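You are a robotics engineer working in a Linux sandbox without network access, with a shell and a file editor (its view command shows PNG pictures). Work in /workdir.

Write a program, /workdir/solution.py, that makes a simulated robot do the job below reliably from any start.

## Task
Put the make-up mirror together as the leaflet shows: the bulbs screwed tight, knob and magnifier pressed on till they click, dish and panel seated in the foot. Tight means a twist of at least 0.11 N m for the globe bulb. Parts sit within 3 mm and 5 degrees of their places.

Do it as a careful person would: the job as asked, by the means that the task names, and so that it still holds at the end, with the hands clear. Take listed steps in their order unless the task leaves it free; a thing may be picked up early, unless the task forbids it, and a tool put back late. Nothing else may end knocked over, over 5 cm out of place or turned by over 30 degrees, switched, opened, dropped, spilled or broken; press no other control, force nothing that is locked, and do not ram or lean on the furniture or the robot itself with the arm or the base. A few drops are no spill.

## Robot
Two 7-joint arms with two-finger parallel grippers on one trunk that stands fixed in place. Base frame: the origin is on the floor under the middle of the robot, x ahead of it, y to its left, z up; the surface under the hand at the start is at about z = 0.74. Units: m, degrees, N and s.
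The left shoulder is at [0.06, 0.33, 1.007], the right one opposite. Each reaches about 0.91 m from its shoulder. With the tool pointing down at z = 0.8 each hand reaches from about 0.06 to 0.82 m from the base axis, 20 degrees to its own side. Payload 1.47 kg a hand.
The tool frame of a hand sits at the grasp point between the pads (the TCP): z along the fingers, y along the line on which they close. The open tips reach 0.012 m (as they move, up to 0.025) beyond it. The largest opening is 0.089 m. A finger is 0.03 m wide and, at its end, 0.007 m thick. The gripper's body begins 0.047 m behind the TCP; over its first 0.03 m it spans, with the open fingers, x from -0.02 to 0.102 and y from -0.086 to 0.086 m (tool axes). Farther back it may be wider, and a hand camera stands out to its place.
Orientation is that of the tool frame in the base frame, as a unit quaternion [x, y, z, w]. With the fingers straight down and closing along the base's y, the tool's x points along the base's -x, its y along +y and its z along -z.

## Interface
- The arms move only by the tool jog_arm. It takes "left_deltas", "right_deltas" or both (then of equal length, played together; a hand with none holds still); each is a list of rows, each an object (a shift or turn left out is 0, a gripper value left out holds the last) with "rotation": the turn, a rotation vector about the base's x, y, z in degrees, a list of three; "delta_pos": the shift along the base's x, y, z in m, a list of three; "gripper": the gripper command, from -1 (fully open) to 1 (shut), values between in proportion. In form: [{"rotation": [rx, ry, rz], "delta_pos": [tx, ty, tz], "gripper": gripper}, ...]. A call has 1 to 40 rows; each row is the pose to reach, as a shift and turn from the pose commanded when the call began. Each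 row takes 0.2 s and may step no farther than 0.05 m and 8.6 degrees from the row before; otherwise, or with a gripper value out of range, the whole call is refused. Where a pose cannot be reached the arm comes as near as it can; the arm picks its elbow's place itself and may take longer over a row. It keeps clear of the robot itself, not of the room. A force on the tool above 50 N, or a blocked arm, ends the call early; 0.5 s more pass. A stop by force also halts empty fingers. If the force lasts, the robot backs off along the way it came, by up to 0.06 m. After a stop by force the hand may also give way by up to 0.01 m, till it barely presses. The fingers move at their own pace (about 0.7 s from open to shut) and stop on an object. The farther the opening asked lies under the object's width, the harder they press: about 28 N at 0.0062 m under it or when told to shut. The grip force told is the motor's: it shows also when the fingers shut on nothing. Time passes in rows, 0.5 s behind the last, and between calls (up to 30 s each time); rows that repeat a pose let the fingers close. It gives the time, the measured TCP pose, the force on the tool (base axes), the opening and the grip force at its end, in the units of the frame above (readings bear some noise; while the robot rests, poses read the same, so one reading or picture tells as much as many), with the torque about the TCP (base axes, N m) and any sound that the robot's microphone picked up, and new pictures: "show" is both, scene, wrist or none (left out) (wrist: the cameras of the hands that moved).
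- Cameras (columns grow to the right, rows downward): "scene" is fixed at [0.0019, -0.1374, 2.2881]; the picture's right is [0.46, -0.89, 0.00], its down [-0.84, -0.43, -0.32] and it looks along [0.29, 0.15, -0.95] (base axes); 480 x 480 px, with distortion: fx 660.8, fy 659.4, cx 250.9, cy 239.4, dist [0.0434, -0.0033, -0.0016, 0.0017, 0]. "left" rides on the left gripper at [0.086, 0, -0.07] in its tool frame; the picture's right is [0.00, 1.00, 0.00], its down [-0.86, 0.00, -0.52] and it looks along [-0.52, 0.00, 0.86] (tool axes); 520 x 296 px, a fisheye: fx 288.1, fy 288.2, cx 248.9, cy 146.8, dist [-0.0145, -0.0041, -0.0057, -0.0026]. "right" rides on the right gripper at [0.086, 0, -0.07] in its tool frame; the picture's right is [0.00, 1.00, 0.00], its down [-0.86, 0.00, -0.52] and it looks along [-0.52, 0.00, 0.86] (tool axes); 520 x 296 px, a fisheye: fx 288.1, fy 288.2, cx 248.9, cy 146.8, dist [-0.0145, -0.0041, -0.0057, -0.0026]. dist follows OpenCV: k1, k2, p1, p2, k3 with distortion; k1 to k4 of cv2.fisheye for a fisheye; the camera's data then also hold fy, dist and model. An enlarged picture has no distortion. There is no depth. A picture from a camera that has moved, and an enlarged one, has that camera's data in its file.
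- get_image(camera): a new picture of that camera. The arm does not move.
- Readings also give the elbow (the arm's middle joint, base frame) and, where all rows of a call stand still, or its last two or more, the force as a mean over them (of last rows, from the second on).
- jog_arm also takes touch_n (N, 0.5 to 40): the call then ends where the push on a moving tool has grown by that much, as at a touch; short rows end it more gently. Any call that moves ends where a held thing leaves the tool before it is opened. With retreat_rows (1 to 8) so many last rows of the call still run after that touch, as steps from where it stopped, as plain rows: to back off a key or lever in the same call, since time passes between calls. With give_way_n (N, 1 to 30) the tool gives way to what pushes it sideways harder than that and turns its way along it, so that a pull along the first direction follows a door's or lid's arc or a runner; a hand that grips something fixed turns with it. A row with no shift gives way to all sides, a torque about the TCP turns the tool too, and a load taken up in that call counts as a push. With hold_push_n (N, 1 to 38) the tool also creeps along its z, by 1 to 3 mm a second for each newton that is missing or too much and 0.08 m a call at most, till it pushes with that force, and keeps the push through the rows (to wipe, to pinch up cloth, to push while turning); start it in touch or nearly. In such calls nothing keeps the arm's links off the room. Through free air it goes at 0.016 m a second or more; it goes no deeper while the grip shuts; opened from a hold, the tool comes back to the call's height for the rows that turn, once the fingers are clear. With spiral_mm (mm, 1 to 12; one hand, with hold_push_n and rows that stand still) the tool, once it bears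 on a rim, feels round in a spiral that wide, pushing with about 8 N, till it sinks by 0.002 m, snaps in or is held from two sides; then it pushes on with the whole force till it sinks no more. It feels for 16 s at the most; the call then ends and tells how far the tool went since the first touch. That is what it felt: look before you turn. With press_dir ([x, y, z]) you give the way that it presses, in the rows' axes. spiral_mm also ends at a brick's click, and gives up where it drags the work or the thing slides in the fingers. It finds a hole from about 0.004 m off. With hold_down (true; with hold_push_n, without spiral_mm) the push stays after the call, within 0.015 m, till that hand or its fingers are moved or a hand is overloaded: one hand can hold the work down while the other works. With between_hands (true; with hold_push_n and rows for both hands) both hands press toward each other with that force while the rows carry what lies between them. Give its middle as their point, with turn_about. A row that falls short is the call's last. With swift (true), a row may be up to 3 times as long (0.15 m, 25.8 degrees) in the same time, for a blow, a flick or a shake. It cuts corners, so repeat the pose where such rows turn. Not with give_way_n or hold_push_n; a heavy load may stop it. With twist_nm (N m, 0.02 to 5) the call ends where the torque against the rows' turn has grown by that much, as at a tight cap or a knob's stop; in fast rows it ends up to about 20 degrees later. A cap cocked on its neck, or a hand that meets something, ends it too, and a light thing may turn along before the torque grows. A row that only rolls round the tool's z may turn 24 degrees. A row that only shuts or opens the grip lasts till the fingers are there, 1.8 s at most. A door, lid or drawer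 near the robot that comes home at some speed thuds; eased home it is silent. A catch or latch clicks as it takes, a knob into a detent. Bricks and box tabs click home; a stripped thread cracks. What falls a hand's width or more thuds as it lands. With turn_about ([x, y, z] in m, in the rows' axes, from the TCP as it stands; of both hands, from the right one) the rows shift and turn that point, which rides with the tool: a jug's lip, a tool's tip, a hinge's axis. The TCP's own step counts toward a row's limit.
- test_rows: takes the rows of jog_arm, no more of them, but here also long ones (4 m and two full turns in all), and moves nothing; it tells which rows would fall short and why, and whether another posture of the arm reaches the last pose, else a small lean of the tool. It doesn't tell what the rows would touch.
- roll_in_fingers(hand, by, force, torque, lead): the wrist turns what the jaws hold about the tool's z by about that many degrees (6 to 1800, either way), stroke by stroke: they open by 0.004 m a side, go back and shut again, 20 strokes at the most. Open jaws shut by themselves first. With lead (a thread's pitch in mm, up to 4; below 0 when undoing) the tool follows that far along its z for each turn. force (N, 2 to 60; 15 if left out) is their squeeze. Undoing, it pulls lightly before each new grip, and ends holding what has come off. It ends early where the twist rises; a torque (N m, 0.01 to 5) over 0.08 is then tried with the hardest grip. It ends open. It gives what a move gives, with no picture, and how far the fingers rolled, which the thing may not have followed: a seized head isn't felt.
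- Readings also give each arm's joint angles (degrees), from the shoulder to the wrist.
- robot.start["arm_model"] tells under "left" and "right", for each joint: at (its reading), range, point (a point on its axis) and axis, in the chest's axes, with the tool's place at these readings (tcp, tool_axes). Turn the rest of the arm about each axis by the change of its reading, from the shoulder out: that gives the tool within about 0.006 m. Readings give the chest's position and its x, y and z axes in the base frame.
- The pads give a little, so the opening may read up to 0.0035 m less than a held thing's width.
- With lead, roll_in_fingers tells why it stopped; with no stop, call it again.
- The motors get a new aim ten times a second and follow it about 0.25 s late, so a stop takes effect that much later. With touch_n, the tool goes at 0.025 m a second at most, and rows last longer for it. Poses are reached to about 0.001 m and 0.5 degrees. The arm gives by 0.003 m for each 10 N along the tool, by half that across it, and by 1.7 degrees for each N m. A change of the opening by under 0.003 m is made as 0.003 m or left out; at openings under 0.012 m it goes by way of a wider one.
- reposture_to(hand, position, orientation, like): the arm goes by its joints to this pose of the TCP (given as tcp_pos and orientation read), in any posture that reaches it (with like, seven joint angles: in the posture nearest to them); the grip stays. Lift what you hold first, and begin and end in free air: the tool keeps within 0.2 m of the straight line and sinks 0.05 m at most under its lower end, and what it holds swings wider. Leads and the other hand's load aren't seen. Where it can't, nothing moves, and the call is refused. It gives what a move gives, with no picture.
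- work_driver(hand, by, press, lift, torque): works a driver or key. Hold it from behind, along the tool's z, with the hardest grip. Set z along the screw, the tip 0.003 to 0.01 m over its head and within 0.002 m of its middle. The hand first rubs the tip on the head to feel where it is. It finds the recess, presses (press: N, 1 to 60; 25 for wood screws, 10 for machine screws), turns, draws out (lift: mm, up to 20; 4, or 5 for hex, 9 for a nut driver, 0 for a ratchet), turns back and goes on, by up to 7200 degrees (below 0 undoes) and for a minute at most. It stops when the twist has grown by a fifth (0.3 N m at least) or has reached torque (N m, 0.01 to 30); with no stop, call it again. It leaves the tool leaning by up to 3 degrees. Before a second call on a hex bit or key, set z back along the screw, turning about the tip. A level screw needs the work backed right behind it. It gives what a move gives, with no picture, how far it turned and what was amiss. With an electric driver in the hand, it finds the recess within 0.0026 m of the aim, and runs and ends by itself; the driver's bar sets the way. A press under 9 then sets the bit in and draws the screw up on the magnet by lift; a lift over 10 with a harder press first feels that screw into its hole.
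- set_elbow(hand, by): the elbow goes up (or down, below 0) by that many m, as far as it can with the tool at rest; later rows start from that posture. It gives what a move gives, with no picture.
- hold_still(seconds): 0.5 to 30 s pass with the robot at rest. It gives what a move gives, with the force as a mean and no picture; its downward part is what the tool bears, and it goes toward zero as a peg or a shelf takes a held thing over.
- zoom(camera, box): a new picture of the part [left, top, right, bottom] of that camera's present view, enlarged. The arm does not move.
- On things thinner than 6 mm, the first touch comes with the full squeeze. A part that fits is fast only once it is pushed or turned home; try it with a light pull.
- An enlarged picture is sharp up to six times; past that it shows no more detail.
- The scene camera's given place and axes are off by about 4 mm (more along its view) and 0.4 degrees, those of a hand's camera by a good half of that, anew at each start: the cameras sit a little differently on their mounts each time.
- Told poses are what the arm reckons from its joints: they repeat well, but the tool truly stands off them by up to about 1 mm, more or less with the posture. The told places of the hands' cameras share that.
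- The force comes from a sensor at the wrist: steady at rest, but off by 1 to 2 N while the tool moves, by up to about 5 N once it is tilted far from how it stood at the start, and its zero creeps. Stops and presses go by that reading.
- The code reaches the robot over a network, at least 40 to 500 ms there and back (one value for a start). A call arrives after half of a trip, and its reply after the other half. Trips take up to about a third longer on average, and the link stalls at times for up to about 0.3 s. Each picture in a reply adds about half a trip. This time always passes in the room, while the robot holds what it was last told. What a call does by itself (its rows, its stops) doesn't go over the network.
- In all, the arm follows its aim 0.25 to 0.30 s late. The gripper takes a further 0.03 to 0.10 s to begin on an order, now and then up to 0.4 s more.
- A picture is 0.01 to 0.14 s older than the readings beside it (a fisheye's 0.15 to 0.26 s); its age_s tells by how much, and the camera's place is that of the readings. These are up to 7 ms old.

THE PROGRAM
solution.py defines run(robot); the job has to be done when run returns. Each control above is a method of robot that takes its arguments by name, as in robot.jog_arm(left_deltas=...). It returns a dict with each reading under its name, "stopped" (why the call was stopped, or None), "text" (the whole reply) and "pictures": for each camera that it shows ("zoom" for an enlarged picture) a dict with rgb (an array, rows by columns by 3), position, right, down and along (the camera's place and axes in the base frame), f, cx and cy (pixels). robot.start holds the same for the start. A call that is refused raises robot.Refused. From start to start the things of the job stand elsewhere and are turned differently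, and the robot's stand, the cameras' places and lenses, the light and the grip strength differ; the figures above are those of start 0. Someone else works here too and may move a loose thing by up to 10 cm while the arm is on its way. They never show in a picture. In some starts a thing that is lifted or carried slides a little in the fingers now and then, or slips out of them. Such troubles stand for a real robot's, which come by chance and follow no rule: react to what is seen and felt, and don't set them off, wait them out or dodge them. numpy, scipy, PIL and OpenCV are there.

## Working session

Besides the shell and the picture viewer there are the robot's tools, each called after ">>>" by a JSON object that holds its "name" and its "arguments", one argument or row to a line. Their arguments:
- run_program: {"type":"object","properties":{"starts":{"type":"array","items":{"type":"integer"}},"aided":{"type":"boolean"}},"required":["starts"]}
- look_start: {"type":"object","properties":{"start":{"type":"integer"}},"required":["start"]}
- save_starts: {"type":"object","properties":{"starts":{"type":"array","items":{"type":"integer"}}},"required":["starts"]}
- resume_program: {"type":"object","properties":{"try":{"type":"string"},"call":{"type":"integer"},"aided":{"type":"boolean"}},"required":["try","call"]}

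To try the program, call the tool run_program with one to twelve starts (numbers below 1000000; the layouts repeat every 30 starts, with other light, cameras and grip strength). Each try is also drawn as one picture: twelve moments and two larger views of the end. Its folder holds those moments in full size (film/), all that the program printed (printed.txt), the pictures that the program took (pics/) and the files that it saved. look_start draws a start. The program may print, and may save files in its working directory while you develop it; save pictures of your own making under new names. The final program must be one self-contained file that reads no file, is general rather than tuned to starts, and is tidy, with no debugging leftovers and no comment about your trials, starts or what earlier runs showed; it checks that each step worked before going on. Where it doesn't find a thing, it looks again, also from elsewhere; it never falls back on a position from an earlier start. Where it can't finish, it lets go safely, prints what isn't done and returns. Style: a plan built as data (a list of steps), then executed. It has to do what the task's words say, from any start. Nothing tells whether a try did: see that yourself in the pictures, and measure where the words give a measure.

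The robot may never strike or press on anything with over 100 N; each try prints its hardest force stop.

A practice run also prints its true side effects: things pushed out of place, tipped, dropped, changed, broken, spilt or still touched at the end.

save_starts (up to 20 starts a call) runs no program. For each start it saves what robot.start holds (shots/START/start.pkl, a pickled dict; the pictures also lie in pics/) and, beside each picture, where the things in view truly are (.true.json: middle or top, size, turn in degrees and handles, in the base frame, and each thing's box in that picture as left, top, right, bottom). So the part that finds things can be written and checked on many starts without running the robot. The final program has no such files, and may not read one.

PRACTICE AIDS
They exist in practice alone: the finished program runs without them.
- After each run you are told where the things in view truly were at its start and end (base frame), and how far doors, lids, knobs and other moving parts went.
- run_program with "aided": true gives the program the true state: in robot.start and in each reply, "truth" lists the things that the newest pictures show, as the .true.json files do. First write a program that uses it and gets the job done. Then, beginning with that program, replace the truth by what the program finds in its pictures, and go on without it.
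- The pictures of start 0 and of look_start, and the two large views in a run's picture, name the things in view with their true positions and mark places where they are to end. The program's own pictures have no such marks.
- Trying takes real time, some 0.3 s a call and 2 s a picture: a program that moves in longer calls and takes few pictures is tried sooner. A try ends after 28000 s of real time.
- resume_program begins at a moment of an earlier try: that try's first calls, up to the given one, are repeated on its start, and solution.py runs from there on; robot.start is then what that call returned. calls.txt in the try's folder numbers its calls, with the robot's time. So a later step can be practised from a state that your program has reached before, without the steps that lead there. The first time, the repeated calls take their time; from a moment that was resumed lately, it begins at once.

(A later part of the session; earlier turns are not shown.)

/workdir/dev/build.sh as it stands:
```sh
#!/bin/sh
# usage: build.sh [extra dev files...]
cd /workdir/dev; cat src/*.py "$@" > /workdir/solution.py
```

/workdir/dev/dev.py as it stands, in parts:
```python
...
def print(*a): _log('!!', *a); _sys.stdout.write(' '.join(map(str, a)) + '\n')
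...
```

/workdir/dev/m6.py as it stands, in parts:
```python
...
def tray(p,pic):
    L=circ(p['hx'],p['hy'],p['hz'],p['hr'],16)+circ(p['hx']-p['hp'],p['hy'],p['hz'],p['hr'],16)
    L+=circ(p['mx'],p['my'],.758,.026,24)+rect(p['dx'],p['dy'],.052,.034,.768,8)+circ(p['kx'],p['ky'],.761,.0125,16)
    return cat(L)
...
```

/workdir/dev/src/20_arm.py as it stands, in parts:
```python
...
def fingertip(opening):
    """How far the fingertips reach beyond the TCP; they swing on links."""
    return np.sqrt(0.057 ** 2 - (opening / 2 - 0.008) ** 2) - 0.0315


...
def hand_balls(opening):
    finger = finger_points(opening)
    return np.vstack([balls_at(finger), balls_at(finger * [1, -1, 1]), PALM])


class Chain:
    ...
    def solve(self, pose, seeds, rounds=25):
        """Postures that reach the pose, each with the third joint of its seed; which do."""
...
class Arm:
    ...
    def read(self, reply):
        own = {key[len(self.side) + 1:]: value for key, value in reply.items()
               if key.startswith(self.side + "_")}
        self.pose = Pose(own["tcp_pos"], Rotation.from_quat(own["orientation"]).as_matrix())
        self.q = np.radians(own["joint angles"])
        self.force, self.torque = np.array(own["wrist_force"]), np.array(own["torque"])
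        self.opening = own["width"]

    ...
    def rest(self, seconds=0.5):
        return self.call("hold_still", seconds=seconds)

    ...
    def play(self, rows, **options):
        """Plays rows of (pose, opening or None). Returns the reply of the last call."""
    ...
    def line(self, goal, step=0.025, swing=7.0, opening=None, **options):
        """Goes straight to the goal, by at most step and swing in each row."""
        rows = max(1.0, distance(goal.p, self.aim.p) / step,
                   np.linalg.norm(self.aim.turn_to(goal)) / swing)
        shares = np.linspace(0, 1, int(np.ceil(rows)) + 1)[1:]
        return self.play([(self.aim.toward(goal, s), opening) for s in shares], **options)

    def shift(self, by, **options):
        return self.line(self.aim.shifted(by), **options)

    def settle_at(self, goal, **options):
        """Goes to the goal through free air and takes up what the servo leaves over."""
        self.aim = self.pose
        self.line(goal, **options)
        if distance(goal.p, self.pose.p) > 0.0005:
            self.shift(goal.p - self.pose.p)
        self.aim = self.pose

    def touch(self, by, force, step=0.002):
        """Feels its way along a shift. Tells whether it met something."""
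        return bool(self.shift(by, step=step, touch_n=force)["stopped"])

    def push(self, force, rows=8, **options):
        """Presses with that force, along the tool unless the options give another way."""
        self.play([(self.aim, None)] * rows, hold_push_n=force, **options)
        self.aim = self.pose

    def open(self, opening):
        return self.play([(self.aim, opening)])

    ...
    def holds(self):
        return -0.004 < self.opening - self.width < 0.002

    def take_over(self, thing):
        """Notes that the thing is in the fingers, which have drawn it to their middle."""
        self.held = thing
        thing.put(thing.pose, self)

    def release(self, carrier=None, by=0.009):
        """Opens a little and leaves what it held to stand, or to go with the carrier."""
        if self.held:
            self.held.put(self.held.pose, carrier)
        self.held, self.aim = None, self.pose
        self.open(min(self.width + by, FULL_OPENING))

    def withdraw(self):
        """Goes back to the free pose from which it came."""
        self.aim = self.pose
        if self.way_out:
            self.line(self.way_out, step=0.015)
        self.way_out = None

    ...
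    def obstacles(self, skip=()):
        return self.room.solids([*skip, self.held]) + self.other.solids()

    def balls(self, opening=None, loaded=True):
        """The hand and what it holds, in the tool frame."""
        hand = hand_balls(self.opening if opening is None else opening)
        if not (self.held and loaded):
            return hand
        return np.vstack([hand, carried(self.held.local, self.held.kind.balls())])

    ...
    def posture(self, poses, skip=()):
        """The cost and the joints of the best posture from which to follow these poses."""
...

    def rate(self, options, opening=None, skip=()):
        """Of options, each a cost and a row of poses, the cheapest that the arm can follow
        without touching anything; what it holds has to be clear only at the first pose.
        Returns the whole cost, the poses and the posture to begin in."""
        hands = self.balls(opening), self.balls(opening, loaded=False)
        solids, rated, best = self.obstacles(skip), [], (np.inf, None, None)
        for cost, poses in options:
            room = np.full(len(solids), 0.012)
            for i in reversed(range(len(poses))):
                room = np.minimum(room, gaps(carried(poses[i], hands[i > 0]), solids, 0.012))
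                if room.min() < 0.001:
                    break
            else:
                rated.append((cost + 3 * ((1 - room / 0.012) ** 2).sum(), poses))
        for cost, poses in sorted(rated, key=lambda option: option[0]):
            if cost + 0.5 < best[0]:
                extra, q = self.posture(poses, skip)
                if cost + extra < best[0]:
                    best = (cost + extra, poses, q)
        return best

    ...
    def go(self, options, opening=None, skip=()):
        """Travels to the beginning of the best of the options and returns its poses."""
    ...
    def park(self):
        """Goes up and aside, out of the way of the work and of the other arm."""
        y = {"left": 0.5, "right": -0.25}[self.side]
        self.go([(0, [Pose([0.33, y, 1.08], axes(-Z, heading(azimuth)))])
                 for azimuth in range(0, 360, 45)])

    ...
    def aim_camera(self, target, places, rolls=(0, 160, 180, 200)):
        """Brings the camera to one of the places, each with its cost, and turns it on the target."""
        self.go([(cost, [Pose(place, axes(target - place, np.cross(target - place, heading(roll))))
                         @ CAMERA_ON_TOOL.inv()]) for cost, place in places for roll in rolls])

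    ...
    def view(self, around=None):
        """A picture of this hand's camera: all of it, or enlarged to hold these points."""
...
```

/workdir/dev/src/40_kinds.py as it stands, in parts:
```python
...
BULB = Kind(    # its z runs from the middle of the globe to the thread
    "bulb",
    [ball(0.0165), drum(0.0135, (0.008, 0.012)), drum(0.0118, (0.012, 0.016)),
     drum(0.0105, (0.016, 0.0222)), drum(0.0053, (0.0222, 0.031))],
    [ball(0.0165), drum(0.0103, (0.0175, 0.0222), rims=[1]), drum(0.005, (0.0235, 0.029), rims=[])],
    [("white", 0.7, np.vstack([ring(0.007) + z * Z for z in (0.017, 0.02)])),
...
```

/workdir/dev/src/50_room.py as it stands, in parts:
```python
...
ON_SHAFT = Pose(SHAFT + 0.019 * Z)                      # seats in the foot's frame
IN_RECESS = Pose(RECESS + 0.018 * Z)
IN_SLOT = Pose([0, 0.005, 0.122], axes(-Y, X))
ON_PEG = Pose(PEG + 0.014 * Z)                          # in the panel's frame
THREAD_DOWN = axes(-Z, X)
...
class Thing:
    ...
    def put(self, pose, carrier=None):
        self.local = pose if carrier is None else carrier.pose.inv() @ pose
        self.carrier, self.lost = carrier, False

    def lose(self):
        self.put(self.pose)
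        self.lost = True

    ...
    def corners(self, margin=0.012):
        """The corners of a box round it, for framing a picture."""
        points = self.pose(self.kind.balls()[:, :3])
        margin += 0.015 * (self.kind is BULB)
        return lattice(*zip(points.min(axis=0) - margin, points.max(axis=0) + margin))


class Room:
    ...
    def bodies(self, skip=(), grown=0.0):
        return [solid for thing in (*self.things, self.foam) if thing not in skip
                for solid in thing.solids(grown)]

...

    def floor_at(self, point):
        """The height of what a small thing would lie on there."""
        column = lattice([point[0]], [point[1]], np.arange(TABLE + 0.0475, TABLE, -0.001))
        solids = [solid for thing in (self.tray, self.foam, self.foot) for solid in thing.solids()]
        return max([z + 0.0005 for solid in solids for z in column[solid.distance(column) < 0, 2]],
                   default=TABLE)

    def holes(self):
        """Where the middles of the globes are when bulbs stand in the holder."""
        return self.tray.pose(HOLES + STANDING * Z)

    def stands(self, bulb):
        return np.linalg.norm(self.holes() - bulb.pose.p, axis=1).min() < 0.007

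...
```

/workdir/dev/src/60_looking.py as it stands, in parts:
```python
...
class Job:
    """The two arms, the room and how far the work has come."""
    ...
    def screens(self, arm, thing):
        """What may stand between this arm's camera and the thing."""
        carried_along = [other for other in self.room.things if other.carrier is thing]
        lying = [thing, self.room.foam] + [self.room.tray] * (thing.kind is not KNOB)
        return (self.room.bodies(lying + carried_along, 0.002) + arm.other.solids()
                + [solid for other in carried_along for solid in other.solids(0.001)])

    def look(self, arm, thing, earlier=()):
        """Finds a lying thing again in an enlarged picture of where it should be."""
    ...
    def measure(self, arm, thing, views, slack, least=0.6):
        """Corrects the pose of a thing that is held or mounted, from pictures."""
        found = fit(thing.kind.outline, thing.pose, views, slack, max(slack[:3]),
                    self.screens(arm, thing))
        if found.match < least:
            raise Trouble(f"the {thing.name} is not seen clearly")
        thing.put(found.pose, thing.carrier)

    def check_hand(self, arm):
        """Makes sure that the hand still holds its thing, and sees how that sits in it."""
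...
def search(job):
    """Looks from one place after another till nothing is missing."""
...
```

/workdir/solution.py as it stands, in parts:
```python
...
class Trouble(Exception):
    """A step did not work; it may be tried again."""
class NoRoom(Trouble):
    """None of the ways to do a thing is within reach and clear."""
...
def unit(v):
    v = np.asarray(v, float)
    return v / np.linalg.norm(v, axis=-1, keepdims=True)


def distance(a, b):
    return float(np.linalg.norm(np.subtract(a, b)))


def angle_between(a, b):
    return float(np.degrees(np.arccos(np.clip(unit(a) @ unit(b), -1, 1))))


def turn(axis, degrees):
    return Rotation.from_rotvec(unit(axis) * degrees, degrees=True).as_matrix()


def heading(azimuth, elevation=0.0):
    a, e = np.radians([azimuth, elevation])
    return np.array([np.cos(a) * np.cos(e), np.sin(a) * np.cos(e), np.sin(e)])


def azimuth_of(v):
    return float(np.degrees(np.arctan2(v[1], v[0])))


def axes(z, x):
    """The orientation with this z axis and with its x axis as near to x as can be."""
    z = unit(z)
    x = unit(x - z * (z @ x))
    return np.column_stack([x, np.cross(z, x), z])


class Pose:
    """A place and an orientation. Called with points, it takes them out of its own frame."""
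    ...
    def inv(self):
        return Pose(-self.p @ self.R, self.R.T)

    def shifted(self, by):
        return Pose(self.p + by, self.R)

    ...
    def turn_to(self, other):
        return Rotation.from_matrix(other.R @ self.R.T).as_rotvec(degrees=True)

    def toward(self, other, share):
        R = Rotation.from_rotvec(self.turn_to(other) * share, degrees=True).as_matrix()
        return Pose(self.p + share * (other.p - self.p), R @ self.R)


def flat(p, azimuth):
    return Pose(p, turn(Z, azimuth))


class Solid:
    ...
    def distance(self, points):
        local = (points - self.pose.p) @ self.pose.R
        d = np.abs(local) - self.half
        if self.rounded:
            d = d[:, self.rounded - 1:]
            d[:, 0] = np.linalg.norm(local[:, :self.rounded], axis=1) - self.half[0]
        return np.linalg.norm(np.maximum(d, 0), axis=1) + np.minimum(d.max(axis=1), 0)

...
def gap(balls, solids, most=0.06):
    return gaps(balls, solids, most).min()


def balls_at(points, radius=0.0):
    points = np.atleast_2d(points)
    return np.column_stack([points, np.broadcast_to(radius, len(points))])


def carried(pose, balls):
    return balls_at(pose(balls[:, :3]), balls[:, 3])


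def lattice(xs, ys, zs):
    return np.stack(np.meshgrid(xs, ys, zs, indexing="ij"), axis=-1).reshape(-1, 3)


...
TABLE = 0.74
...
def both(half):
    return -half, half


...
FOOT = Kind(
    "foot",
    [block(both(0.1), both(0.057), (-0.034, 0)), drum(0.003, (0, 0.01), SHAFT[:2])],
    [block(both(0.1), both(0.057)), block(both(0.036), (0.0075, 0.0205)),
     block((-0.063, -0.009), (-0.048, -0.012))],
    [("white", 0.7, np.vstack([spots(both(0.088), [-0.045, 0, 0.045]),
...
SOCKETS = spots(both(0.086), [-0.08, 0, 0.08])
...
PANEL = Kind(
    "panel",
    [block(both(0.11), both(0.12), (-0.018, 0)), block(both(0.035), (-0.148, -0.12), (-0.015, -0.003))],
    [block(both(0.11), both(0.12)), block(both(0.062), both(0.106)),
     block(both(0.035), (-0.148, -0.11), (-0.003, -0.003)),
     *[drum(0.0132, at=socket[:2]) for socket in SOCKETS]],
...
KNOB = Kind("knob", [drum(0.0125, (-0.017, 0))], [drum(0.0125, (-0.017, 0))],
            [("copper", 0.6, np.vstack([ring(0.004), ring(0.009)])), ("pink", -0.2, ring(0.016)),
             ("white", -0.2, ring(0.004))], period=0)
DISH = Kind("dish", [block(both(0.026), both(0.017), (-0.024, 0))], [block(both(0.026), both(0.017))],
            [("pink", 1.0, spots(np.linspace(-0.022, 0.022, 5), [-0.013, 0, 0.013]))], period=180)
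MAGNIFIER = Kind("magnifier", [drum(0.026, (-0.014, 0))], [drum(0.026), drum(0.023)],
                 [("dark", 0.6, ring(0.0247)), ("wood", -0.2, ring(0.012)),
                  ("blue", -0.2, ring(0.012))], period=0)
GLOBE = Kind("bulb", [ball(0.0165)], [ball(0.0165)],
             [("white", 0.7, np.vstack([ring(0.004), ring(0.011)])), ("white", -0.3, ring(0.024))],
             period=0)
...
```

```bash
cd /workdir/dev; python3 - <<'E'
p='src/60_looking.py'; s=open(p).read()
s=s.replace('''        lying = [thing, self.room.foam] + [self.room.tray] * (thing.kind is not KNOB)
        return (self.room.bodies(lying + carried_along, 0.002) + arm.other.solids()
''','''        low = [self.room.foam, self.room.tray]
        return (self.room.bodies([thing, *low, *carried_along], 0.002) + arm.other.solids()
''')
open(p,'w').write(s)
p='src/50_room.py'; s=open(p).read()
s=s.replace('''    def floor_at(self''','''    def clearances(self, thing, poses, skip=()):
        """How near the thing would come to any other at each of these poses."""
        skip = [thing, *skip, *[other for other in self.things if other.carrier is thing]]
        solids, own = self.bodies(skip), thing.kind.balls()
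        points = np.vstack([carried(other.pose, other.kind.balls()) for other in self.things
                            if other not in skip and not other.lost])
        return np.array([min(gap(carried(pose, own), solids),
                             gap(carried(pose.inv(), points), thing.kind.body)) for pose in poses])

    def floor_at(self''')
open(p,'w').write(s)
p='src/20_arm.py'; s=open(p).read()
s=s.replace('''        """Notes that the thing is in the fingers, which have drawn it to their middle."""
        self.held = thing
        thing.put(thing.pose, self)
''','''        """Notes that the thing is in the fingers; they draw a light one to their middle."""
        self.held = thing
        thing.put(thing.pose, self)
        if thing.kind.cell < 0.002:
            thing.local.p[1] = 0
''')
open(p,'w').write(s)
E
cat > src/70_handling.py <<'E'
# ------------------------------------------------------------------------------- handling

WIDTHS = {KNOB: 0.025, DISH: 0.034, MAGNIFIER: 0.052, BULB: 0.033}


def approach(job, arm, target, options, opening=None, skip=(), earlier=()):
    """Goes to the best of the options, which depend on where the target lies, and looks at the
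    target from there. Returns the poses of that option, corrected for what was seen."""
    for _ in range(3):
        planned = target.pose
        poses = arm.go(options(), opening, skip)
        job.look(arm, target, earlier)
        now, earlier = target.pose, ()
        if not target.kind.period:
            if distance(planned.p, now.p) < 0.004 and angle_between(planned.z, now.z) < 12:
                return [pose.shifted(now.p - planned.p) for pose in poses]
        elif distance(planned.p, now.p) < 0.004 and angle_between(planned.x, now.x) < 4:
            return [now @ planned.inv() @ pose for pose in poses]
    raise Trouble(f"the {target.name} does not lie still")


def close_on(arm, thing, poses, width):
    """Goes from the first of the poses by the second to the third and grips the thing there."""
    hover, near, grip = poses[:3]
    arm.settle_at(near)
    if arm.touch(grip.p - arm.pose.p, 5) and distance(grip.p, arm.pose.p) > 0.002:
        raise Trouble(f"the fingers met something on their way to the {thing.name}")
    thing.way_back = [(hover, None), (near, None), (grip, None), (grip, arm.opening), (hover, None)]
    try:
        arm.grip(width)
    except Trouble:
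        thing.lose()
        raise
    arm.take_over(thing)


def take(job, thing, grips, earlier=()):
    """Picks a small part up with the right hand, in the best of the ways that grips offers."""
    arm = job.right
    loose = [other for other in job.room.things if other.kind in WIDTHS and not other.carrier]
    widths = [WIDTHS[thing.kind]] + [0.052] * (thing.kind is DISH)
    for skip, width, spare in product(([thing], loose), widths, (0.014, 0.007)):
        try:
            poses = approach(job, arm, thing, lambda: grips(job, thing, width), width + spare,
                             skip, earlier)
        except NoRoom:
            continue
        close_on(arm, thing, poses, width)
        arm.shift(0.02 * Z, step=0.01)
        arm.withdraw()
        return
    raise NoRoom(f"there is no room to grip the {thing.name}")


def way_in(grip, back=None):
    """The poses by which a grip is reached: to look from, to feel on from, and the grip."""
    back = -grip.z if back is None else back
    return [grip.shifted(0.075 * back), grip.shifted(0.028 * back), grip]


def flat_grips(job, thing, width):
    """Grips from above, the deeper and the more central the better."""
    if thing.kind is DISH:
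        azimuths = azimuth_of(thing.pose.x) + np.array([0, 180]) + 90 * (width > 0.04)
    else:
        azimuths = range(0, 360, 15)
    deepest = {KNOB: 0.0125, DISH: 0.014, MAGNIFIER: 0.0105}[thing.kind]
    for azimuth, less, aside in product(azimuths, (0, 0.003, 0.0055), (0, 0.006, -0.006)):
        middle = thing.pose.p + aside * heading(azimuth) + (fingertip(width) - deepest + less) * Z
        yield 400 * less + 200 * abs(aside), way_in(Pose(middle, axes(-Z, heading(azimuth))))


def upright_grips(job, bulb, width):
    """Grips of a standing bulb along its axis, or leaning a little where it is cramped."""
    for azimuth, lean in product(range(0, 360, 15), (0, 7, -7, 14, -14)):
        R = turn(heading(azimuth + 90), lean) @ axes(-Z, heading(azimuth))
        yield 0.3 * abs(lean), way_in(Pose(bulb.pose.p, R) @ Pose(-GLOBE_IN_HAND))


def leaning_grip(bulb, lean, side, low, swing=0, roll=0):
    """A grip of a lying bulb from behind its globe, near the lower corner of the pads."""
    azimuth = azimuth_of(bulb.z)
    R = (turn(Z, swing) @ turn(heading(azimuth), roll)
         @ axes(heading(azimuth, lean - 90), side * heading(azimuth, lean)))
    return Pose(bulb.p, R) @ Pose([side * low, 0, -0.014 - low / 2])


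def into_holder(room, in_hand):
    """The ways to stand a bulb that sits so in the hand into a free hole of the holder."""
    taken = [bulb.pose.p for bulb in room.bulbs if not bulb.carrier]
    for hole, azimuth in product(room.holes(), range(0, 360, 30)):
        if all(distance(hole, middle) > 0.02 for middle in taken):
            grip = Pose(hole + 0.003 * Z, axes(-Z, heading(azimuth))) @ in_hand.inv()
            near_mirror = max(0.0, 0.1 - gap(balls_at(hole), room.panel.solids(), 0.1))
            yield 40 * near_mirror, [grip.shifted(0.04 * Z), grip.shifted(-0.02 * grip.z), grip]


def leaning_grips(job, bulb, width):
    """Grips of a lying bulb from which it can be stood into the holder."""
    tilt = angle_between(bulb.pose.z, -Z)
    for off_axis, side in ((0, 1), (20, 1), (30, 1), (38, 1), (45, 1), (20, -1), (40, -1),
                           (50, -1), (58, -1), (66, -1)):
        lean = tilt - off_axis
        if not -10 < lean < (62 if side > 0 else 43):
            continue
        for low in (0.003, 0.006, 0.009):
            in_hand = leaning_grip(bulb.pose, lean, side, low).inv() @ bulb.pose
            hand = hand_balls(width + 0.007)
            if not any(gap(carried(poses[-1], hand), job.room.solids([bulb])) > 0.0015
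                       for _, poses in into_holder(job.room, in_hand)):
                continue
            for swing, roll in product((0, 13, -13), (0, 15, -15)):
                grip = leaning_grip(bulb.pose, lean, side, low, swing, roll)
                cost = 0.04 * off_axis + (side < 0) + 0.05 * (abs(swing) + abs(roll)) + 150 * low
                yield cost, way_in(grip, unit(Z - grip.z))


def turning_grips(job, bulb, width):
    """Steep grips of a lying bulb, only good for laying it down elsewhere."""
    for lean, side, low, swing, roll in product((0, 15, -15, -30), (1, -1), (0.003, 0.009),
                                                (0, 13, -13), (0, 15, -15)):
        grip = leaning_grip(bulb.pose, lean, side, low, swing, roll)
        yield 0.03 * (abs(lean) + abs(swing) + abs(roll)) + 100 * low, way_in(grip)


def lay_down_handily(job, bulb, lay):
    """Lays the bulb in hand, tilted as it lay, where there is room behind its globe."""
    arm, room = job.right, job.room
    options = []
    for x, y, azimuth in product(np.arange(-0.08, 0.17, 0.03), np.arange(-0.2, 0.05, 0.03),
                                 range(-90, 91, 30)):
        spot = room.tray.pose.p + [x, y, 0]
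        spot[2] = room.floor_at(spot) + GLOBE.height + 0.001
        pose = Pose(spot, turn(Z, azimuth - azimuth_of(lay.z)) @ lay.R)
        later = leaning_grip(pose, angle_between(lay.z, -Z) - 36, 1, 0.006)
        grip = pose @ bulb.local.inv()
        options.append((pose, [grip.shifted(0.04 * Z), later, grip]))
    free = room.clearances(bulb, [pose.shifted(0.008 * Z) for pose, _ in options]) > 0.003
    hover, _, grip = arm.go([(abs(azimuth_of(pose.z)) / 90, poses) for (pose, poses), good
                             in zip(options, free) if good and pose.p[2] < TABLE + 0.025],
                            opening=None)
    arm.settle_at(grip.shifted(0.006 * Z))
    arm.touch(-0.008 * Z, 2.5, step=0.001)
    arm.release()
    arm.withdraw()


def stand_up(job, bulb):
    """Moves a lying bulb into the holder, where it can be gripped along its axis."""
    arm = job.right
    if arm.held is not bulb:
        across = azimuth_of(bulb.pose.z) + 90
        arm.aim_camera(bulb.pose.p, [(abs(off) / 40 + (rise - 55) / 15,
                                      bulb.pose.p + 0.24 * heading(across + side + off, rise))
                                     for side, off, rise in product((0, 180), (0, 35, -35), (55, 75))],
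                       range(0, 360, 45))
        earlier = [job.look(arm, bulb)]
        try:
            take(job, bulb, leaning_grips, earlier)
        except NoRoom:
            lay = bulb.pose
            take(job, bulb, turning_grips, earlier)
            job.check_hand(arm)
            return lay_down_handily(job, bulb, lay)
    job.check_hand(arm)
    hover, behind, grip = arm.go(into_holder(job.room, bulb.local))
    seat = grip @ bulb.local
    job.check_hand(arm)
    if insert(arm, seat, -Z, 0.007, 2.5, 0) > 0.003:
        raise Trouble("the bulb does not go into the holder")
    arm.release(by=0.007)
    arm.line(behind, step=0.01)
    arm.withdraw()
    bulb.put(Pose(seat.p - 0.003 * Z, THREAD_DOWN))


def insert(arm, seat, way, lead, force, beyond=0.004):
    """Feeds what the hand holds into a seat whose mouth lies lead before it, and feels round
    for the mouth if it stops there. Returns by how much it stays short of the seat."""
    def short():
        return (seat.p - arm.held.pose.p) @ way

    arm.settle_at((seat @ arm.held.local.inv()).shifted(-(lead + 0.004) * way))
    arm.touch((lead + 0.004 + beyond) * way, force, step=0.001 + lead / 30)
    if short() > lead - 0.003:
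        arm.push(9, rows=3, spiral_mm=4, press_dir=way.tolist())
    return short()

E
cat > src/80_steps.py <<'E'
# ------------------------------------------------------------------------------- the steps

FOOT_GRIP = 0.0645      # from the slot to the front face
GLOBE_IN_HAND = np.array([0, 0, 0.015])
AT_MOUTH = 0.03         # how far a globe is from the panel where its thread begins
PITCH = 0.0025
TIGHT = 0.19            # N m; the task asks for 0.11


def survey(job):
    search(job)


def bulb_grip(panel, socket, roll=0.0, turned=0.0):
    """The hand on the axis of a bulb in its socket; at no roll the camera is on top."""
    globe = panel(socket + (AT_MOUTH - PITCH * turned / 360) * Z)
    return Pose(globe, turn(-panel.z, roll) @ axes(-panel.z, Z)) @ Pose(-GLOBE_IN_HAND)


def find_work_place(job):
    """A free place where the mirror faces the robot and the right hand reaches every socket."""
    room, hand = job.room, hand_balls(0.04)
    nearest = max(0.42, room.tray.pose.p[0] - 0.055)
    places = [flat([x, y, TABLE + FOOT.height], yaw) for x, y, yaw in product(
        np.arange(nearest, 0.67, 0.015), np.arange(-0.1, 0.26, 0.008), (-90, -80, -70, -60))]
    staying = [room.tray, room.foam, room.leaflet, room.magnifier]
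    staying += [bulb for bulb in room.bulbs if not room.stands(bulb)]
    staying = [solid for thing in staying for solid in thing.solids()]
    rated = []
    for place, free in zip(places, room.clearances(room.foot, places)):
        panel = place @ IN_SLOT
        if free > 0.01:
            lowest = [min(gap(carried(bulb_grip(panel, socket, roll), hand), staying, 0.02)
                          for roll in (-90, -60, -30, 0)) for socket in SOCKETS[[0, 3]]]
            behind = gap(carried(panel, PANEL.balls()), room.leaflet.solids())
            holder = gap(carried(panel.inv(), balls_at(room.holes())), PANEL.body, 0.1)
            rated.append((100 * max(0.0, 0.02 - free) + 150 * (0.04 - sum(lowest))
                          + 60 * (0.06 - behind) + 80 * (0.1 - holder) + 4 * abs(place.p[0] - 0.5)
                          + 0.01 * (azimuth_of(place.x) + 90), place))
    best, tried = (np.inf, None), []
    for cost, place in sorted(rated, key=lambda option: option[0]):
        if len(tried) < 30 and all(distance(place.p, other.p) > 0.025
                                   or angle_between(place.x, other.x) > 15 for other in tried):
            tried.append(place)
            for socket in SOCKETS[[0, 3, 2]]:
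                if cost < best[0]:
                    grips = [bulb_grip(place @ IN_SLOT, socket, roll) for roll in (-100, -55, -10)]
                    cost += job.right.posture([grips[0].shifted(-0.04 * grips[0].z), *grips],
                                              [room.foot, room.panel, *room.bulbs])[0] / 2
            best = min(best, (cost, place), key=lambda option: option[0])
    if best[1] is None:
        raise Trouble("there is no free place to build the mirror")
    return best[1]


def foot_paths(job):
    """Ways for the foot to its work place, as low as clears all else, each with its cost."""
    start, goal = job.room.foot.pose, job.work_place
    least = start.turn_to(goal)[2]
    for height, by in product((0.014, 0.03, 0.067), (least, least - 360 * np.sign(least))):
        shares = np.linspace(0, 1, 4 + int(abs(by) / 12))
        path = [flat([*(start.p + share * (goal.p - start.p))[:2], goal.p[2] + height],
                     azimuth_of(start.x) + share * by) for share in shares]
        if job.room.clearances(job.room.foot, path).min() > 0.007:
            yield 30 * height + abs(by) / 90, path + [goal]


def place_foot(job):
    """Stands the foot where the mirror is built, by one finger in its slot."""
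    arm, foot = job.right, job.room.foot
    if arm.held is not foot:
        job.left.park()
        job.work_place = find_work_place(job)
        in_foot = [Pose([0, -0.02475, fingertip(FOOT_GRIP) - 0.009], axes(-Z, side * X))
                   for side in (1, -1)]

        def options():
            return [(cost, way_in(foot.pose @ grip) + [pose @ grip for pose in path])
                    for (cost, path), grip in product(foot_paths(job), in_foot)]

        poses = approach(job, arm, foot, options, FOOT_GRIP + 0.006, [foot])
        poses[1] = poses[2].shifted(0.014 * Z)
        close_on(arm, foot, poses, FOOT_GRIP)
    _, poses, _ = arm.rate([(cost, [pose @ foot.local.inv() for pose in path])
                            for cost, path in foot_paths(job)
                            if arm.can_follow([pose @ foot.local.inv() for pose in path])])
    if poses is None:
        raise Trouble("there is no clear way for the foot")
    arm.way_out = None
    arm.line(poses[0], step=0.006)
    arm.play([(a.toward(b, share), None) for a, b in zip(poses, poses[1:-1])
              for share in np.linspace(0, 1, 4 + int(distance(a.p, b.p) / 0.02))[1:]])
    arm.line(poses[-1].shifted(0.006 * Z), step=0.006)
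    arm.touch(-0.011 * Z, 8, step=0.001)
    arm.way_out = arm.pose.shifted(0.08 * Z)
    arm.release(by=0.006)
    foot.put(job.work_place)
    arm.withdraw()
    arm.rest()
    job.look(arm, foot)
    if distance(foot.pose.p, job.work_place.p) > 0.008:
        raise Trouble("the foot is not at its work place")


def put_on_foot(job, name, seat, lead, rest):
    """Lowers the knob onto its shaft or the dish into its recess."""
    arm, foot, thing = job.right, job.room.foot, getattr(job.room, name)
    if arm.held is not thing:
        take(job, thing, flat_grips)
    job.check_hand(arm)
    turns = [seat @ flat((0, 0, 0), by) for by in range(0, 360, thing.kind.period or 30)]

    def options():
        grips = [foot.pose @ turned @ thing.local.inv() for turned in turns]
        return [(0, [grip.shifted(0.035 * Z), grip]) for grip in grips]

    _, grip = approach(job, arm, foot, options)
    goal = grip @ thing.local
    job.check_hand(arm)
    thing.snaps = arm.snaps
    if insert(arm, goal, -Z, lead, 4) > rest + 0.0025:
        raise Trouble(f"the {name} does not go into its place")
    arm.release(foot)
    thing.put(goal.shifted(rest * Z), foot)
    arm.withdraw()
    arm.rest()
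    job.measure(arm, thing, [arm.view(thing.corners())], [0.003, 0.003, 0.002, 3, 3, 3 * (name == "dish")], 0.45)


def press_home(job, name):
    """Presses on a part with the shut fingertips, harder and harder, till it clicks."""
    arm, thing = job.right, getattr(job.room, name)
    face = thing.pose
    if arm.snaps == thing.snaps:
        tips = [Pose(face((fingertip(0) + 0.004) * Z), face.R @ axes(-Z, heading(azimuth)))
                for azimuth in range(0, 360, 30)]
        _, near = arm.go([(0, [pose.shifted(0.025 * face.z), pose]) for pose in tips], 0, [thing])
        arm.settle_at(near)
        if not arm.touch(-0.01 * face.z, 3, step=0.001):
            raise Trouble(f"the {name} is not under the fingers")
        for force in (18, 25, 31, 35, 38):
            if arm.snaps == thing.snaps:
                arm.push(force)
        arm.withdraw()
    if arm.snaps == thing.snaps:
        raise Trouble(f"the {name} does not click")
    thing.home = True


def hook(panel, tilt, slant, opening):
    """The left hand at the panel's left edge, slanting down, with that edge raised by tilt."""
    edge = np.array([0.07, 0.04, -0.018]) + 0.18 * heading(180, tilt)
    R = axes(heading(0, -slant), Y)
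    up = heading(0, 90 - slant)
    return panel @ Pose(edge + up * opening / 2 + (0.035 - fingertip(opening)) * R[:, 2], R)


def lift_panel(job):
    """Gets one finger under the panel's edge, raises that edge, grips it and stands the panel up."""
    arm, panel = job.left, job.room.panel
    job.right.park()
    arm.aim_camera(panel.pose.p, [(0, panel.pose.p + 0.3 * heading(180, 75))])
    job.look(arm, panel)
    level = hook(Pose(), 0, 0, 0.018)

    def options():
        under = hook(panel.pose, 0, 35, 0.054).shifted(-0.001 * Z)
        lifted = (panel.pose @ level).shifted(0.24 * Z)
        yield 0, [under.shifted(0.07 * Z - 0.07 * under.z), under.shifted(-0.05 * under.z), under,
                  lifted.shifted(-0.17 * Z), lifted, lifted.turned(lifted.z, 45, lifted.p),
                  lifted.turned(lifted.z, 90, lifted.p)]

    hover, near, under, low, lifted, _, upright = arm.go(options(), 0.054, [panel, job.room.foam])
    job.measure(arm, panel, [arm.view()], [0.004, 0.004, 0, 0, 0, 2])
    lying = panel.pose
    (_, (hover, near, under, low, lifted, _, upright)), = options()
    arm.line(near)
    if arm.touch(under.p - arm.pose.p, 5) and distance(under.p, arm.pose.p) > 0.005:
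        raise Trouble("the finger does not get under the panel")
    rows = [(hook(lying, tilt, slant, opening), opening) for tilt, slant, opening in (
        (3, 33, 0.054), (6, 27, 0.054), (9, 21, 0.054), (13, 15, 0.054), (13, 15, 0.044),
        (13, 15, 0.034), (13, 15, 0.024))]
    for pose, opening in rows:
        arm.line(pose, step=0.004, swing=3, opening=opening)
    arm.line(hook(lying, 13, 15, 0.018), step=0.002, opening=0)
    arm.grip(0.018)
    arm.take_over(panel)
    panel.local, arm.way_out = level.inv(), None
    arm.line(low, step=0.005, swing=3)
    arm.line(lifted, step=0.02)
    arm.line(upright, swing=6)


def watch(job, target, azimuths):
    """A picture of the mirror by the right camera, from the front and a little above."""
    foot = job.room.foot.pose
    job.right.aim_camera(target, [(0.3 * i + abs(rise - 32) / 15 + abs(far - 0.3) * 20,
                                   target + far * heading(azimuth_of(-foot.y) + azimuth, rise))
                                  for (i, azimuth), rise, far
                                  in product(enumerate(azimuths), (32, 45), (0.3, 0.25))])
    return job.right.view(foot(lattice(both(0.12), both(0.06), [-0.02, 0.15])))


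def seat_panel(job):
    arm, panel, foot = job.left, job.room.panel, job.room.foot
    if arm.held is not panel:
        lift_panel(job)
    if not arm.holds():
        raise Trouble("the panel has left the fingers")
    grip = foot.pose @ IN_SLOT @ panel.local.inv()
    arm.go([(0, [grip.shifted(0.05 * Z), grip])], skip=[foot])
    views = [watch(job, foot.pose(0.05 * Z), azimuths) for azimuths in ((10, 20, 30), (55, 45, 65))]
    job.measure(job.right, foot, views, [0.004, 0.004, 0.001, 0, 0, 2])
    job.measure(job.right, panel, views, [0.01, 0.01, 0.004, 3, 3, 5])
    arm.settle_at((foot.pose @ IN_SLOT @ panel.local.inv()).shifted(0.034 * Z), step=0.01, swing=3)
    job.measure(job.right, panel, [job.right.view(foot.pose(lattice(both(0.12), both(0.06), [-0.02, 0.15])))],
                [0.002, 0.002, 0, 0, 0, 1])
    if insert(arm, foot.pose @ IN_SLOT, -Z, 0.026, 6) > 0.003:
        raise Trouble("the panel does not go into its slot")
    arm.way_out = arm.pose.shifted(-0.06 * arm.pose.z)
    arm.release(by=0.02)
    arm.withdraw()
    panel.put(foot.pose @ IN_SLOT)
    foot.put(foot.pose, panel)


def steady(job):
    """The left hand takes the mirror by its top and presses it lightly into the foot."""
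    arm, panel = job.left, job.room.panel
    if not job.steadied:
        grip = panel.pose @ Pose([0, 0.108, -0.009], axes(-Y, -X))
        hover, grip = arm.go([(0, [grip.shifted(0.07 * Z), grip])], 0.045, [panel])
        if arm.touch(grip.p - arm.pose.p, 5):
            raise Trouble("the fingers met something on their way to the panel's top")
        arm.grip(0.018)
        job.steadied = True
    bear_down(job, 6)
    views = [watch(job, panel.pose(-0.03 * Y), azimuths) for azimuths in ((50, 40, 60), (10, 20, 30))]
    job.measure(job.right, panel, views, [0.003, 0.002, 0.003, 2, 2, 1])


def bear_down(job, force):
    arm = job.left
    for _ in range(5):
        missing = force - (arm.force[2] - job.unloaded)
        if missing < 2:
            break
        arm.shift(-min(0.003, missing / 3300) * Z)


def start_bulb(job, socket):
    """Brings the bulb in hand to a socket and turns it till a light pull shows that it holds."""
    arm, panel = job.right, job.room.panel
    bulb = arm.held
    job.check_hand(arm)

    def options():
        for roll in range(0, 360, 15):
            grips = [bulb_grip(panel.pose, socket, roll + more) @ Pose(GLOBE_IN_HAND) @ bulb.local.inv()
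                     for more in (0, 45, 90)]
            yield 1 - grips[1].x[2], [grips[0].shifted(0.025 * panel.pose.z), *grips]

    _, grip, _, _ = arm.go(options())
    mouth = panel.pose.inv() @ grip @ bulb.local
    job.measure(arm, panel, [arm.view(panel.pose(socket + lattice(both(0.05), both(0.05), [0])))],
                [0.003, 0.003, 0.0005, 0, 0, 0])
    job.check_hand(arm)
    inward, grip = -panel.pose.z, panel.pose @ mouth @ bulb.local.inv()
    for trial in range(3):
        arm.settle_at(grip.shifted(-0.006 * inward))
        free = arm.force @ inward
        if not arm.touch(0.012 * inward, 2.5, step=0.0007):
            raise Trouble("the bulb meets no socket")
        if trial:
            arm.push(8, rows=3, spiral_mm=3, press_dir=inward.tolist())
        arm.shift(0.0015 * inward)
        arm.line(arm.aim.turned(inward, 90, bulb.pose.p).shifted(0.0006 * inward), swing=6)
        engaged = arm.pose
        arm.line(engaged.shifted(-0.003 * inward), step=0.001)
        if arm.force @ inward - free > 2.5:
            arm.line(engaged)
            arm.release(panel, by=0.007)
            bulb.turned = 90.0
            return bulb
        arm.line(arm.aim.turned(inward, -90, bulb.pose.p), swing=6)
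    raise Trouble("the bulb's thread does not take")


def stroke_range(job, bulb, socket):
    """The rolls between which the hand can turn at this socket."""
    arm, panel = job.right, job.room.panel.pose
    now = bulb_grip(panel, socket).turn_to(arm.pose) @ -panel.z
    hand, solids = hand_balls(0.04), arm.obstacles([bulb])
    ends = []
    for way in (-5, 5):
        by = 0
        while abs(np.degrees(arm.q[6]) + by + way) < 170 and min(
                gap(carried(bulb_grip(panel, socket, now + by + way, turned), hand), solids)
                for turned in (0, 1080)) > 0.003:
            by += way
        ends.append(now + by)
    low, high = ends
    if high - low < 35:
        raise NoRoom("the hand has no room to turn the bulb")
    low = np.clip(now - 90, low, max(low, high - 175))
    return now, low, min(high, low + 175)


def tighten(job, bulb, socket):
    """Screws a started bulb in, stroke by stroke, till the twist shows that it is tight."""
    arm, panel = job.right, job.room.panel.pose
    inward = -panel.z

    def grip(roll):
        return bulb_grip(panel, socket, roll, min(bulb.turned, 1080))

    if distance(arm.pose.p, grip(0).p) > 0.015:
        arm.go([(0, [grip(roll).shifted(-0.04 * inward), grip(roll), grip(roll + 60)])
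                for roll in range(-150, 91, 30)], 0.04, [bulb])
    roll, low, high = stroke_range(job, bulb, socket)
    arm.settle_at(grip(roll), step=0.01)
    while bulb.turned < 1600:
        arm.play([(arm.aim.turned(arm.aim.z, by, arm.aim.p), None)
                  for by in np.linspace(0, low - roll, 2 + int(abs(low - roll) / 20))[1:]])
        arm.grip(WIDTHS[BULB])
        slack, begin = arm.torque @ inward, arm.q[6]
        slow = bulb.turned + high - low > 750
        goal = bulb_grip(panel, socket, high - 10, min(bulb.turned + high - low, 1080))
        reply = arm.line(goal, swing=3 if slow else 8, twist_nm=0.08 if slow else 0.15)
        for _ in range(5 * bool(reply["stopped"])):
            if slack - arm.torque @ inward < TIGHT:
                arm.line(arm.aim.turned(inward, 2, arm.aim.p))
        twist, by = slack - arm.torque @ inward, np.degrees(arm.q[6] - begin)
        bulb.turned, roll = bulb.turned + by, low + by
        arm.open(0.04)
        arm.line(grip(roll))
        if twist >= TIGHT:
            arm.way_out = arm.pose.shifted(-0.05 * inward)
            arm.withdraw()
            bulb.put(bulb_grip(panel, socket, 0, 1080) @ Pose(GLOBE_IN_HAND), job.room.panel)
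            bulb.home = True
            return
    raise Trouble("the bulb does not get tight")


def fit_bulb(job, number):
    arm, room, socket = job.right, job.room, SOCKETS[number]
    while number not in job.in_socket:
        bulb = arm.held or min((bulb for bulb in room.bulbs if not bulb.carrier),
                               key=lambda bulb: (not room.stands(bulb), -bulb.pose.p[1]))
        if not arm.held and room.stands(bulb):
            take(job, bulb, upright_grips)
        elif not arm.held or angle_between(bulb.local.z, Z) > 18:
            stand_up(job, bulb)
        else:
            job.in_socket[number] = start_bulb(job, socket)
    tighten(job, job.in_socket[number], socket)


def put_on_peg(job):
    arm, panel, thing = job.right, job.room.panel, job.room.magnifier
    if arm.held is not thing:
        take(job, thing, flat_grips)
    job.check_hand(arm)
    grips = [panel.pose @ ON_PEG @ flat((0, 0, 0), by) @ thing.local.inv() for by in range(0, 360, 5)]
    _, grip = arm.go([(1 - grip.x[2], [grip.shifted(0.045 * panel.pose.z), grip]) for grip in grips], 0.059)
    seat = panel.pose.inv() @ grip @ thing.local
    job.measure(arm, panel, [arm.view()], [0.003, 0.003, 0.0005, 0, 0, 0])
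    job.check_hand(arm)
    bear_down(job, 22)
    thing.snaps = arm.snaps
    if insert(arm, panel.pose @ seat, -panel.pose.z, 0.007, 4) > 0.0045:
        raise Trouble("the magnifier does not go onto its peg")
    arm.push(15)
    arm.release(panel, by=0.007)
    arm.withdraw()


def clear_hands(job):
    job.right.withdraw()
    job.right.park()
    if job.steadied:
        job.left.release(by=0.025)
        job.steadied = False
    job.left.withdraw()
    job.left.park()

E
cat > src/90_plan.py <<'E'
# ------------------------------------------------------------------------------- the plan

@dataclass
class Step:
    name: str
    action: callable
    arguments: tuple = ()


PLAN = [
    Step("find the parts", survey),
    Step("stand the foot facing the robot", place_foot),
    Step("put the knob on its shaft", put_on_foot, ("knob", ON_SHAFT, 0.008, 0.002)),
    Step("press the knob till it clicks", press_home, ("knob",)),
    Step("seat the dish", put_on_foot, ("dish", IN_RECESS, 0.006, 0.0)),
    Step("seat the panel", seat_panel),
    Step("steady the mirror", steady),
    *[Step(f"screw in bulb {i + 1}", fit_bulb, (socket,)) for i, socket in enumerate((2, 5, 1, 4, 0, 3))],
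    Step("put the magnifier on its peg", put_on_peg),
    Step("press the magnifier till it clicks", press_home, ("magnifier",)),
    Step("take the hands away", clear_hands)]
ATTEMPTS = 3


def recover(job):
    """After a trouble: frees the hands, notes what has left them and looks for what is missing."""
    job.right.rest()
    for arm in (job.right, job.left)[:2 - job.steadied]:
        if arm.held and not arm.holds():
            arm.held.lose()
            arm.held = None
        if not arm.held and arm.holds():
            arm.release()
        arm.withdraw()
    search(job)


def attempt(job, step):
    for trial in range(ATTEMPTS):
        try:
            if trial:
                recover(job)
            step.action(job, *step.arguments)
            return True
        except Trouble as trouble:
            print(f"{step.name}: {trouble}")
    return False


def run(robot):
    job = Job(robot)
    for number, step in enumerate(PLAN):
        if not attempt(job, step):
            print("Not done: " + "; ".join(step.name for step in PLAN[number:-1]))
            return
    print("The mirror is put together.")
E
python3 - <<'E'
p='src/20_arm.py'; s=open(p).read()
s=s.replace('''    def rate(self''','''    def can_follow(self, poses):
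        """Whether straight moves take the hand through these poses from its present posture."""
        q = self.q[None]
        for pose in poses:
            q, solved = self.chain.solve(pose, q)
            if not solved[0] or self.chain.slack(q[0]) < 2:
                return False
        return True

    def rate(self''')
open(p,'w').write(s)
p='src/80_steps.py'; s=open(p).read()
s=s.replace('''        if arm.touch(grip.p - arm.pose.p, 5):
            raise Trouble("the fingers met something on their way to the panel's top")
''','''        if arm.touch(grip.p - arm.pose.p, 5):
            raise Trouble("the fingers met something on their way to the panel's top")
        job.unloaded = arm.force[2]
''')
s=s.replace('''    _, poses, _ = arm.rate([(cost, [pose @ foot.local.inv() for pose in path])
                            for cost, path in foot_paths(job)
                            if arm.can_follow([pose @ foot.local.inv() for pose in path])])
    if poses is None:
        raise Trouble("there is no clear way for the foot")
''','''    paths = [[pose @ foot.local.inv() for pose in path]
             for _, path in sorted(foot_paths(job), key=lambda option: option[0])]
    poses = next(filter(arm.can_follow, paths), None)
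    if poses is None:
        raise Trouble("there is no clear way for the foot")
''')
s=s.replace('''for grip in grips], 0.059)''','''for grip in grips])''')
open(p,'w').write(s)
E
cat > L.sh <<'E'
#!/bin/sh
# L.sh start [grep pattern] : log of the newest run of that start without the move lines
d=$(ls -d /workdir/runs/*_start$1 | tail -1); echo $d; grep -v '^   \.' $d/log.txt | cut -c1-${2:-220}
E
chmod +x L.sh; sh build.sh dev.py; python3 -m pyflakes ../solution.py 2>/dev/null | head; python3 -c "exec(open('/workdir/solution.py').read())" ; rm -f log.txt
```

```text
(no output)
```

>>> {"name": "run_program", "arguments": {
  "starts": [0]
}}

```text
start 0: the program ran to its end; ended at 99 s after 68 calls; force stops 0; side effects: vm dish is still touched; picture: runs/019_start0/film.png
truly, at the start (base frame, m): mirror foot middle [0.395, 0.127, 0.762], turned -104.0 degrees; mirror panel middle [0.377, 0.424, 0.782], turned -68.0 degrees; pink ring dish middle [0.362, -0.177, 0.756], turned 0.0 degrees; globe bulb middle [0.312, -0.049, 0.771], turned 90.0 degrees; globe bulb middle [0.374, -0.049, 0.771], turned 90.0 degrees; globe bulb middle [0.436, -0.049, 0.771], turned 90.0 degrees; globe bulb middle [0.539, -0.135, 0.756], turned 175.0 degrees; globe bulb middle [0.433, -0.317, 0.756], turned -161.0 degrees; globe bulb middle [0.436, -0.106, 0.771], turned 90.0 degrees; dimmer knob middle [0.296, -0.177, 0.752], turned 90.0 degrees; round magnifier middle [0.449, -0.189, 0.751], turned -53.0 degrees; mirror leaflet middle [0.73, 0.202, 0.873], turned -85.0 degrees; blue parts tray middle [0.374, -0.121, 0.749], turned -90.0 degrees; foam mirror rest middle [0.39, 0.43, 0.755], turned -68.0 degrees
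truly, at the end (base frame, m): mirror foot middle [0.525, 0.133, 0.762], turned -90.0 degrees; mirror panel middle [0.377, 0.424, 0.782], turned -68.0 degrees; pink ring dish middle [0.362, -0.177, 0.756], turned 0.0 degrees; globe bulb middle [0.312, -0.049, 0.771], turned 90.0 degrees; globe bulb middle [0.374, -0.049, 0.771], turned 90.0 degrees; globe bulb middle [0.436, -0.049, 0.771], turned 90.0 degrees; globe bulb middle [0.539, -0.135, 0.756], turned 175.0 degrees; globe bulb middle [0.433, -0.317, 0.756], turned -161.0 degrees; globe bulb middle [0.436, -0.106, 0.771], turned 90.0 degrees; dimmer knob middle [0.313, -0.202, 0.752], turned 84.0 degrees; round magnifier middle [0.449, -0.189, 0.751], turned -53.0 degrees; blue parts tray middle [0.374, -0.121, 0.749], turned -90.0 degrees
put the knob on its shaft: the fingers met something on their way to the knob
put the knob on its shaft: the knob is not where it was
put the knob on its shaft: the fingers met something on their way to the knob
Not done: put the knob on its shaft; press the knob till it clicks; seat the dish; seat the panel; steady the mirror; screw in bulb 1; screw in bulb 2; screw in bulb 3; screw in bulb 4; screw in bulb 5; screw in bulb 6; put the magnifier on its peg; press the magnifier till it clicks
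```

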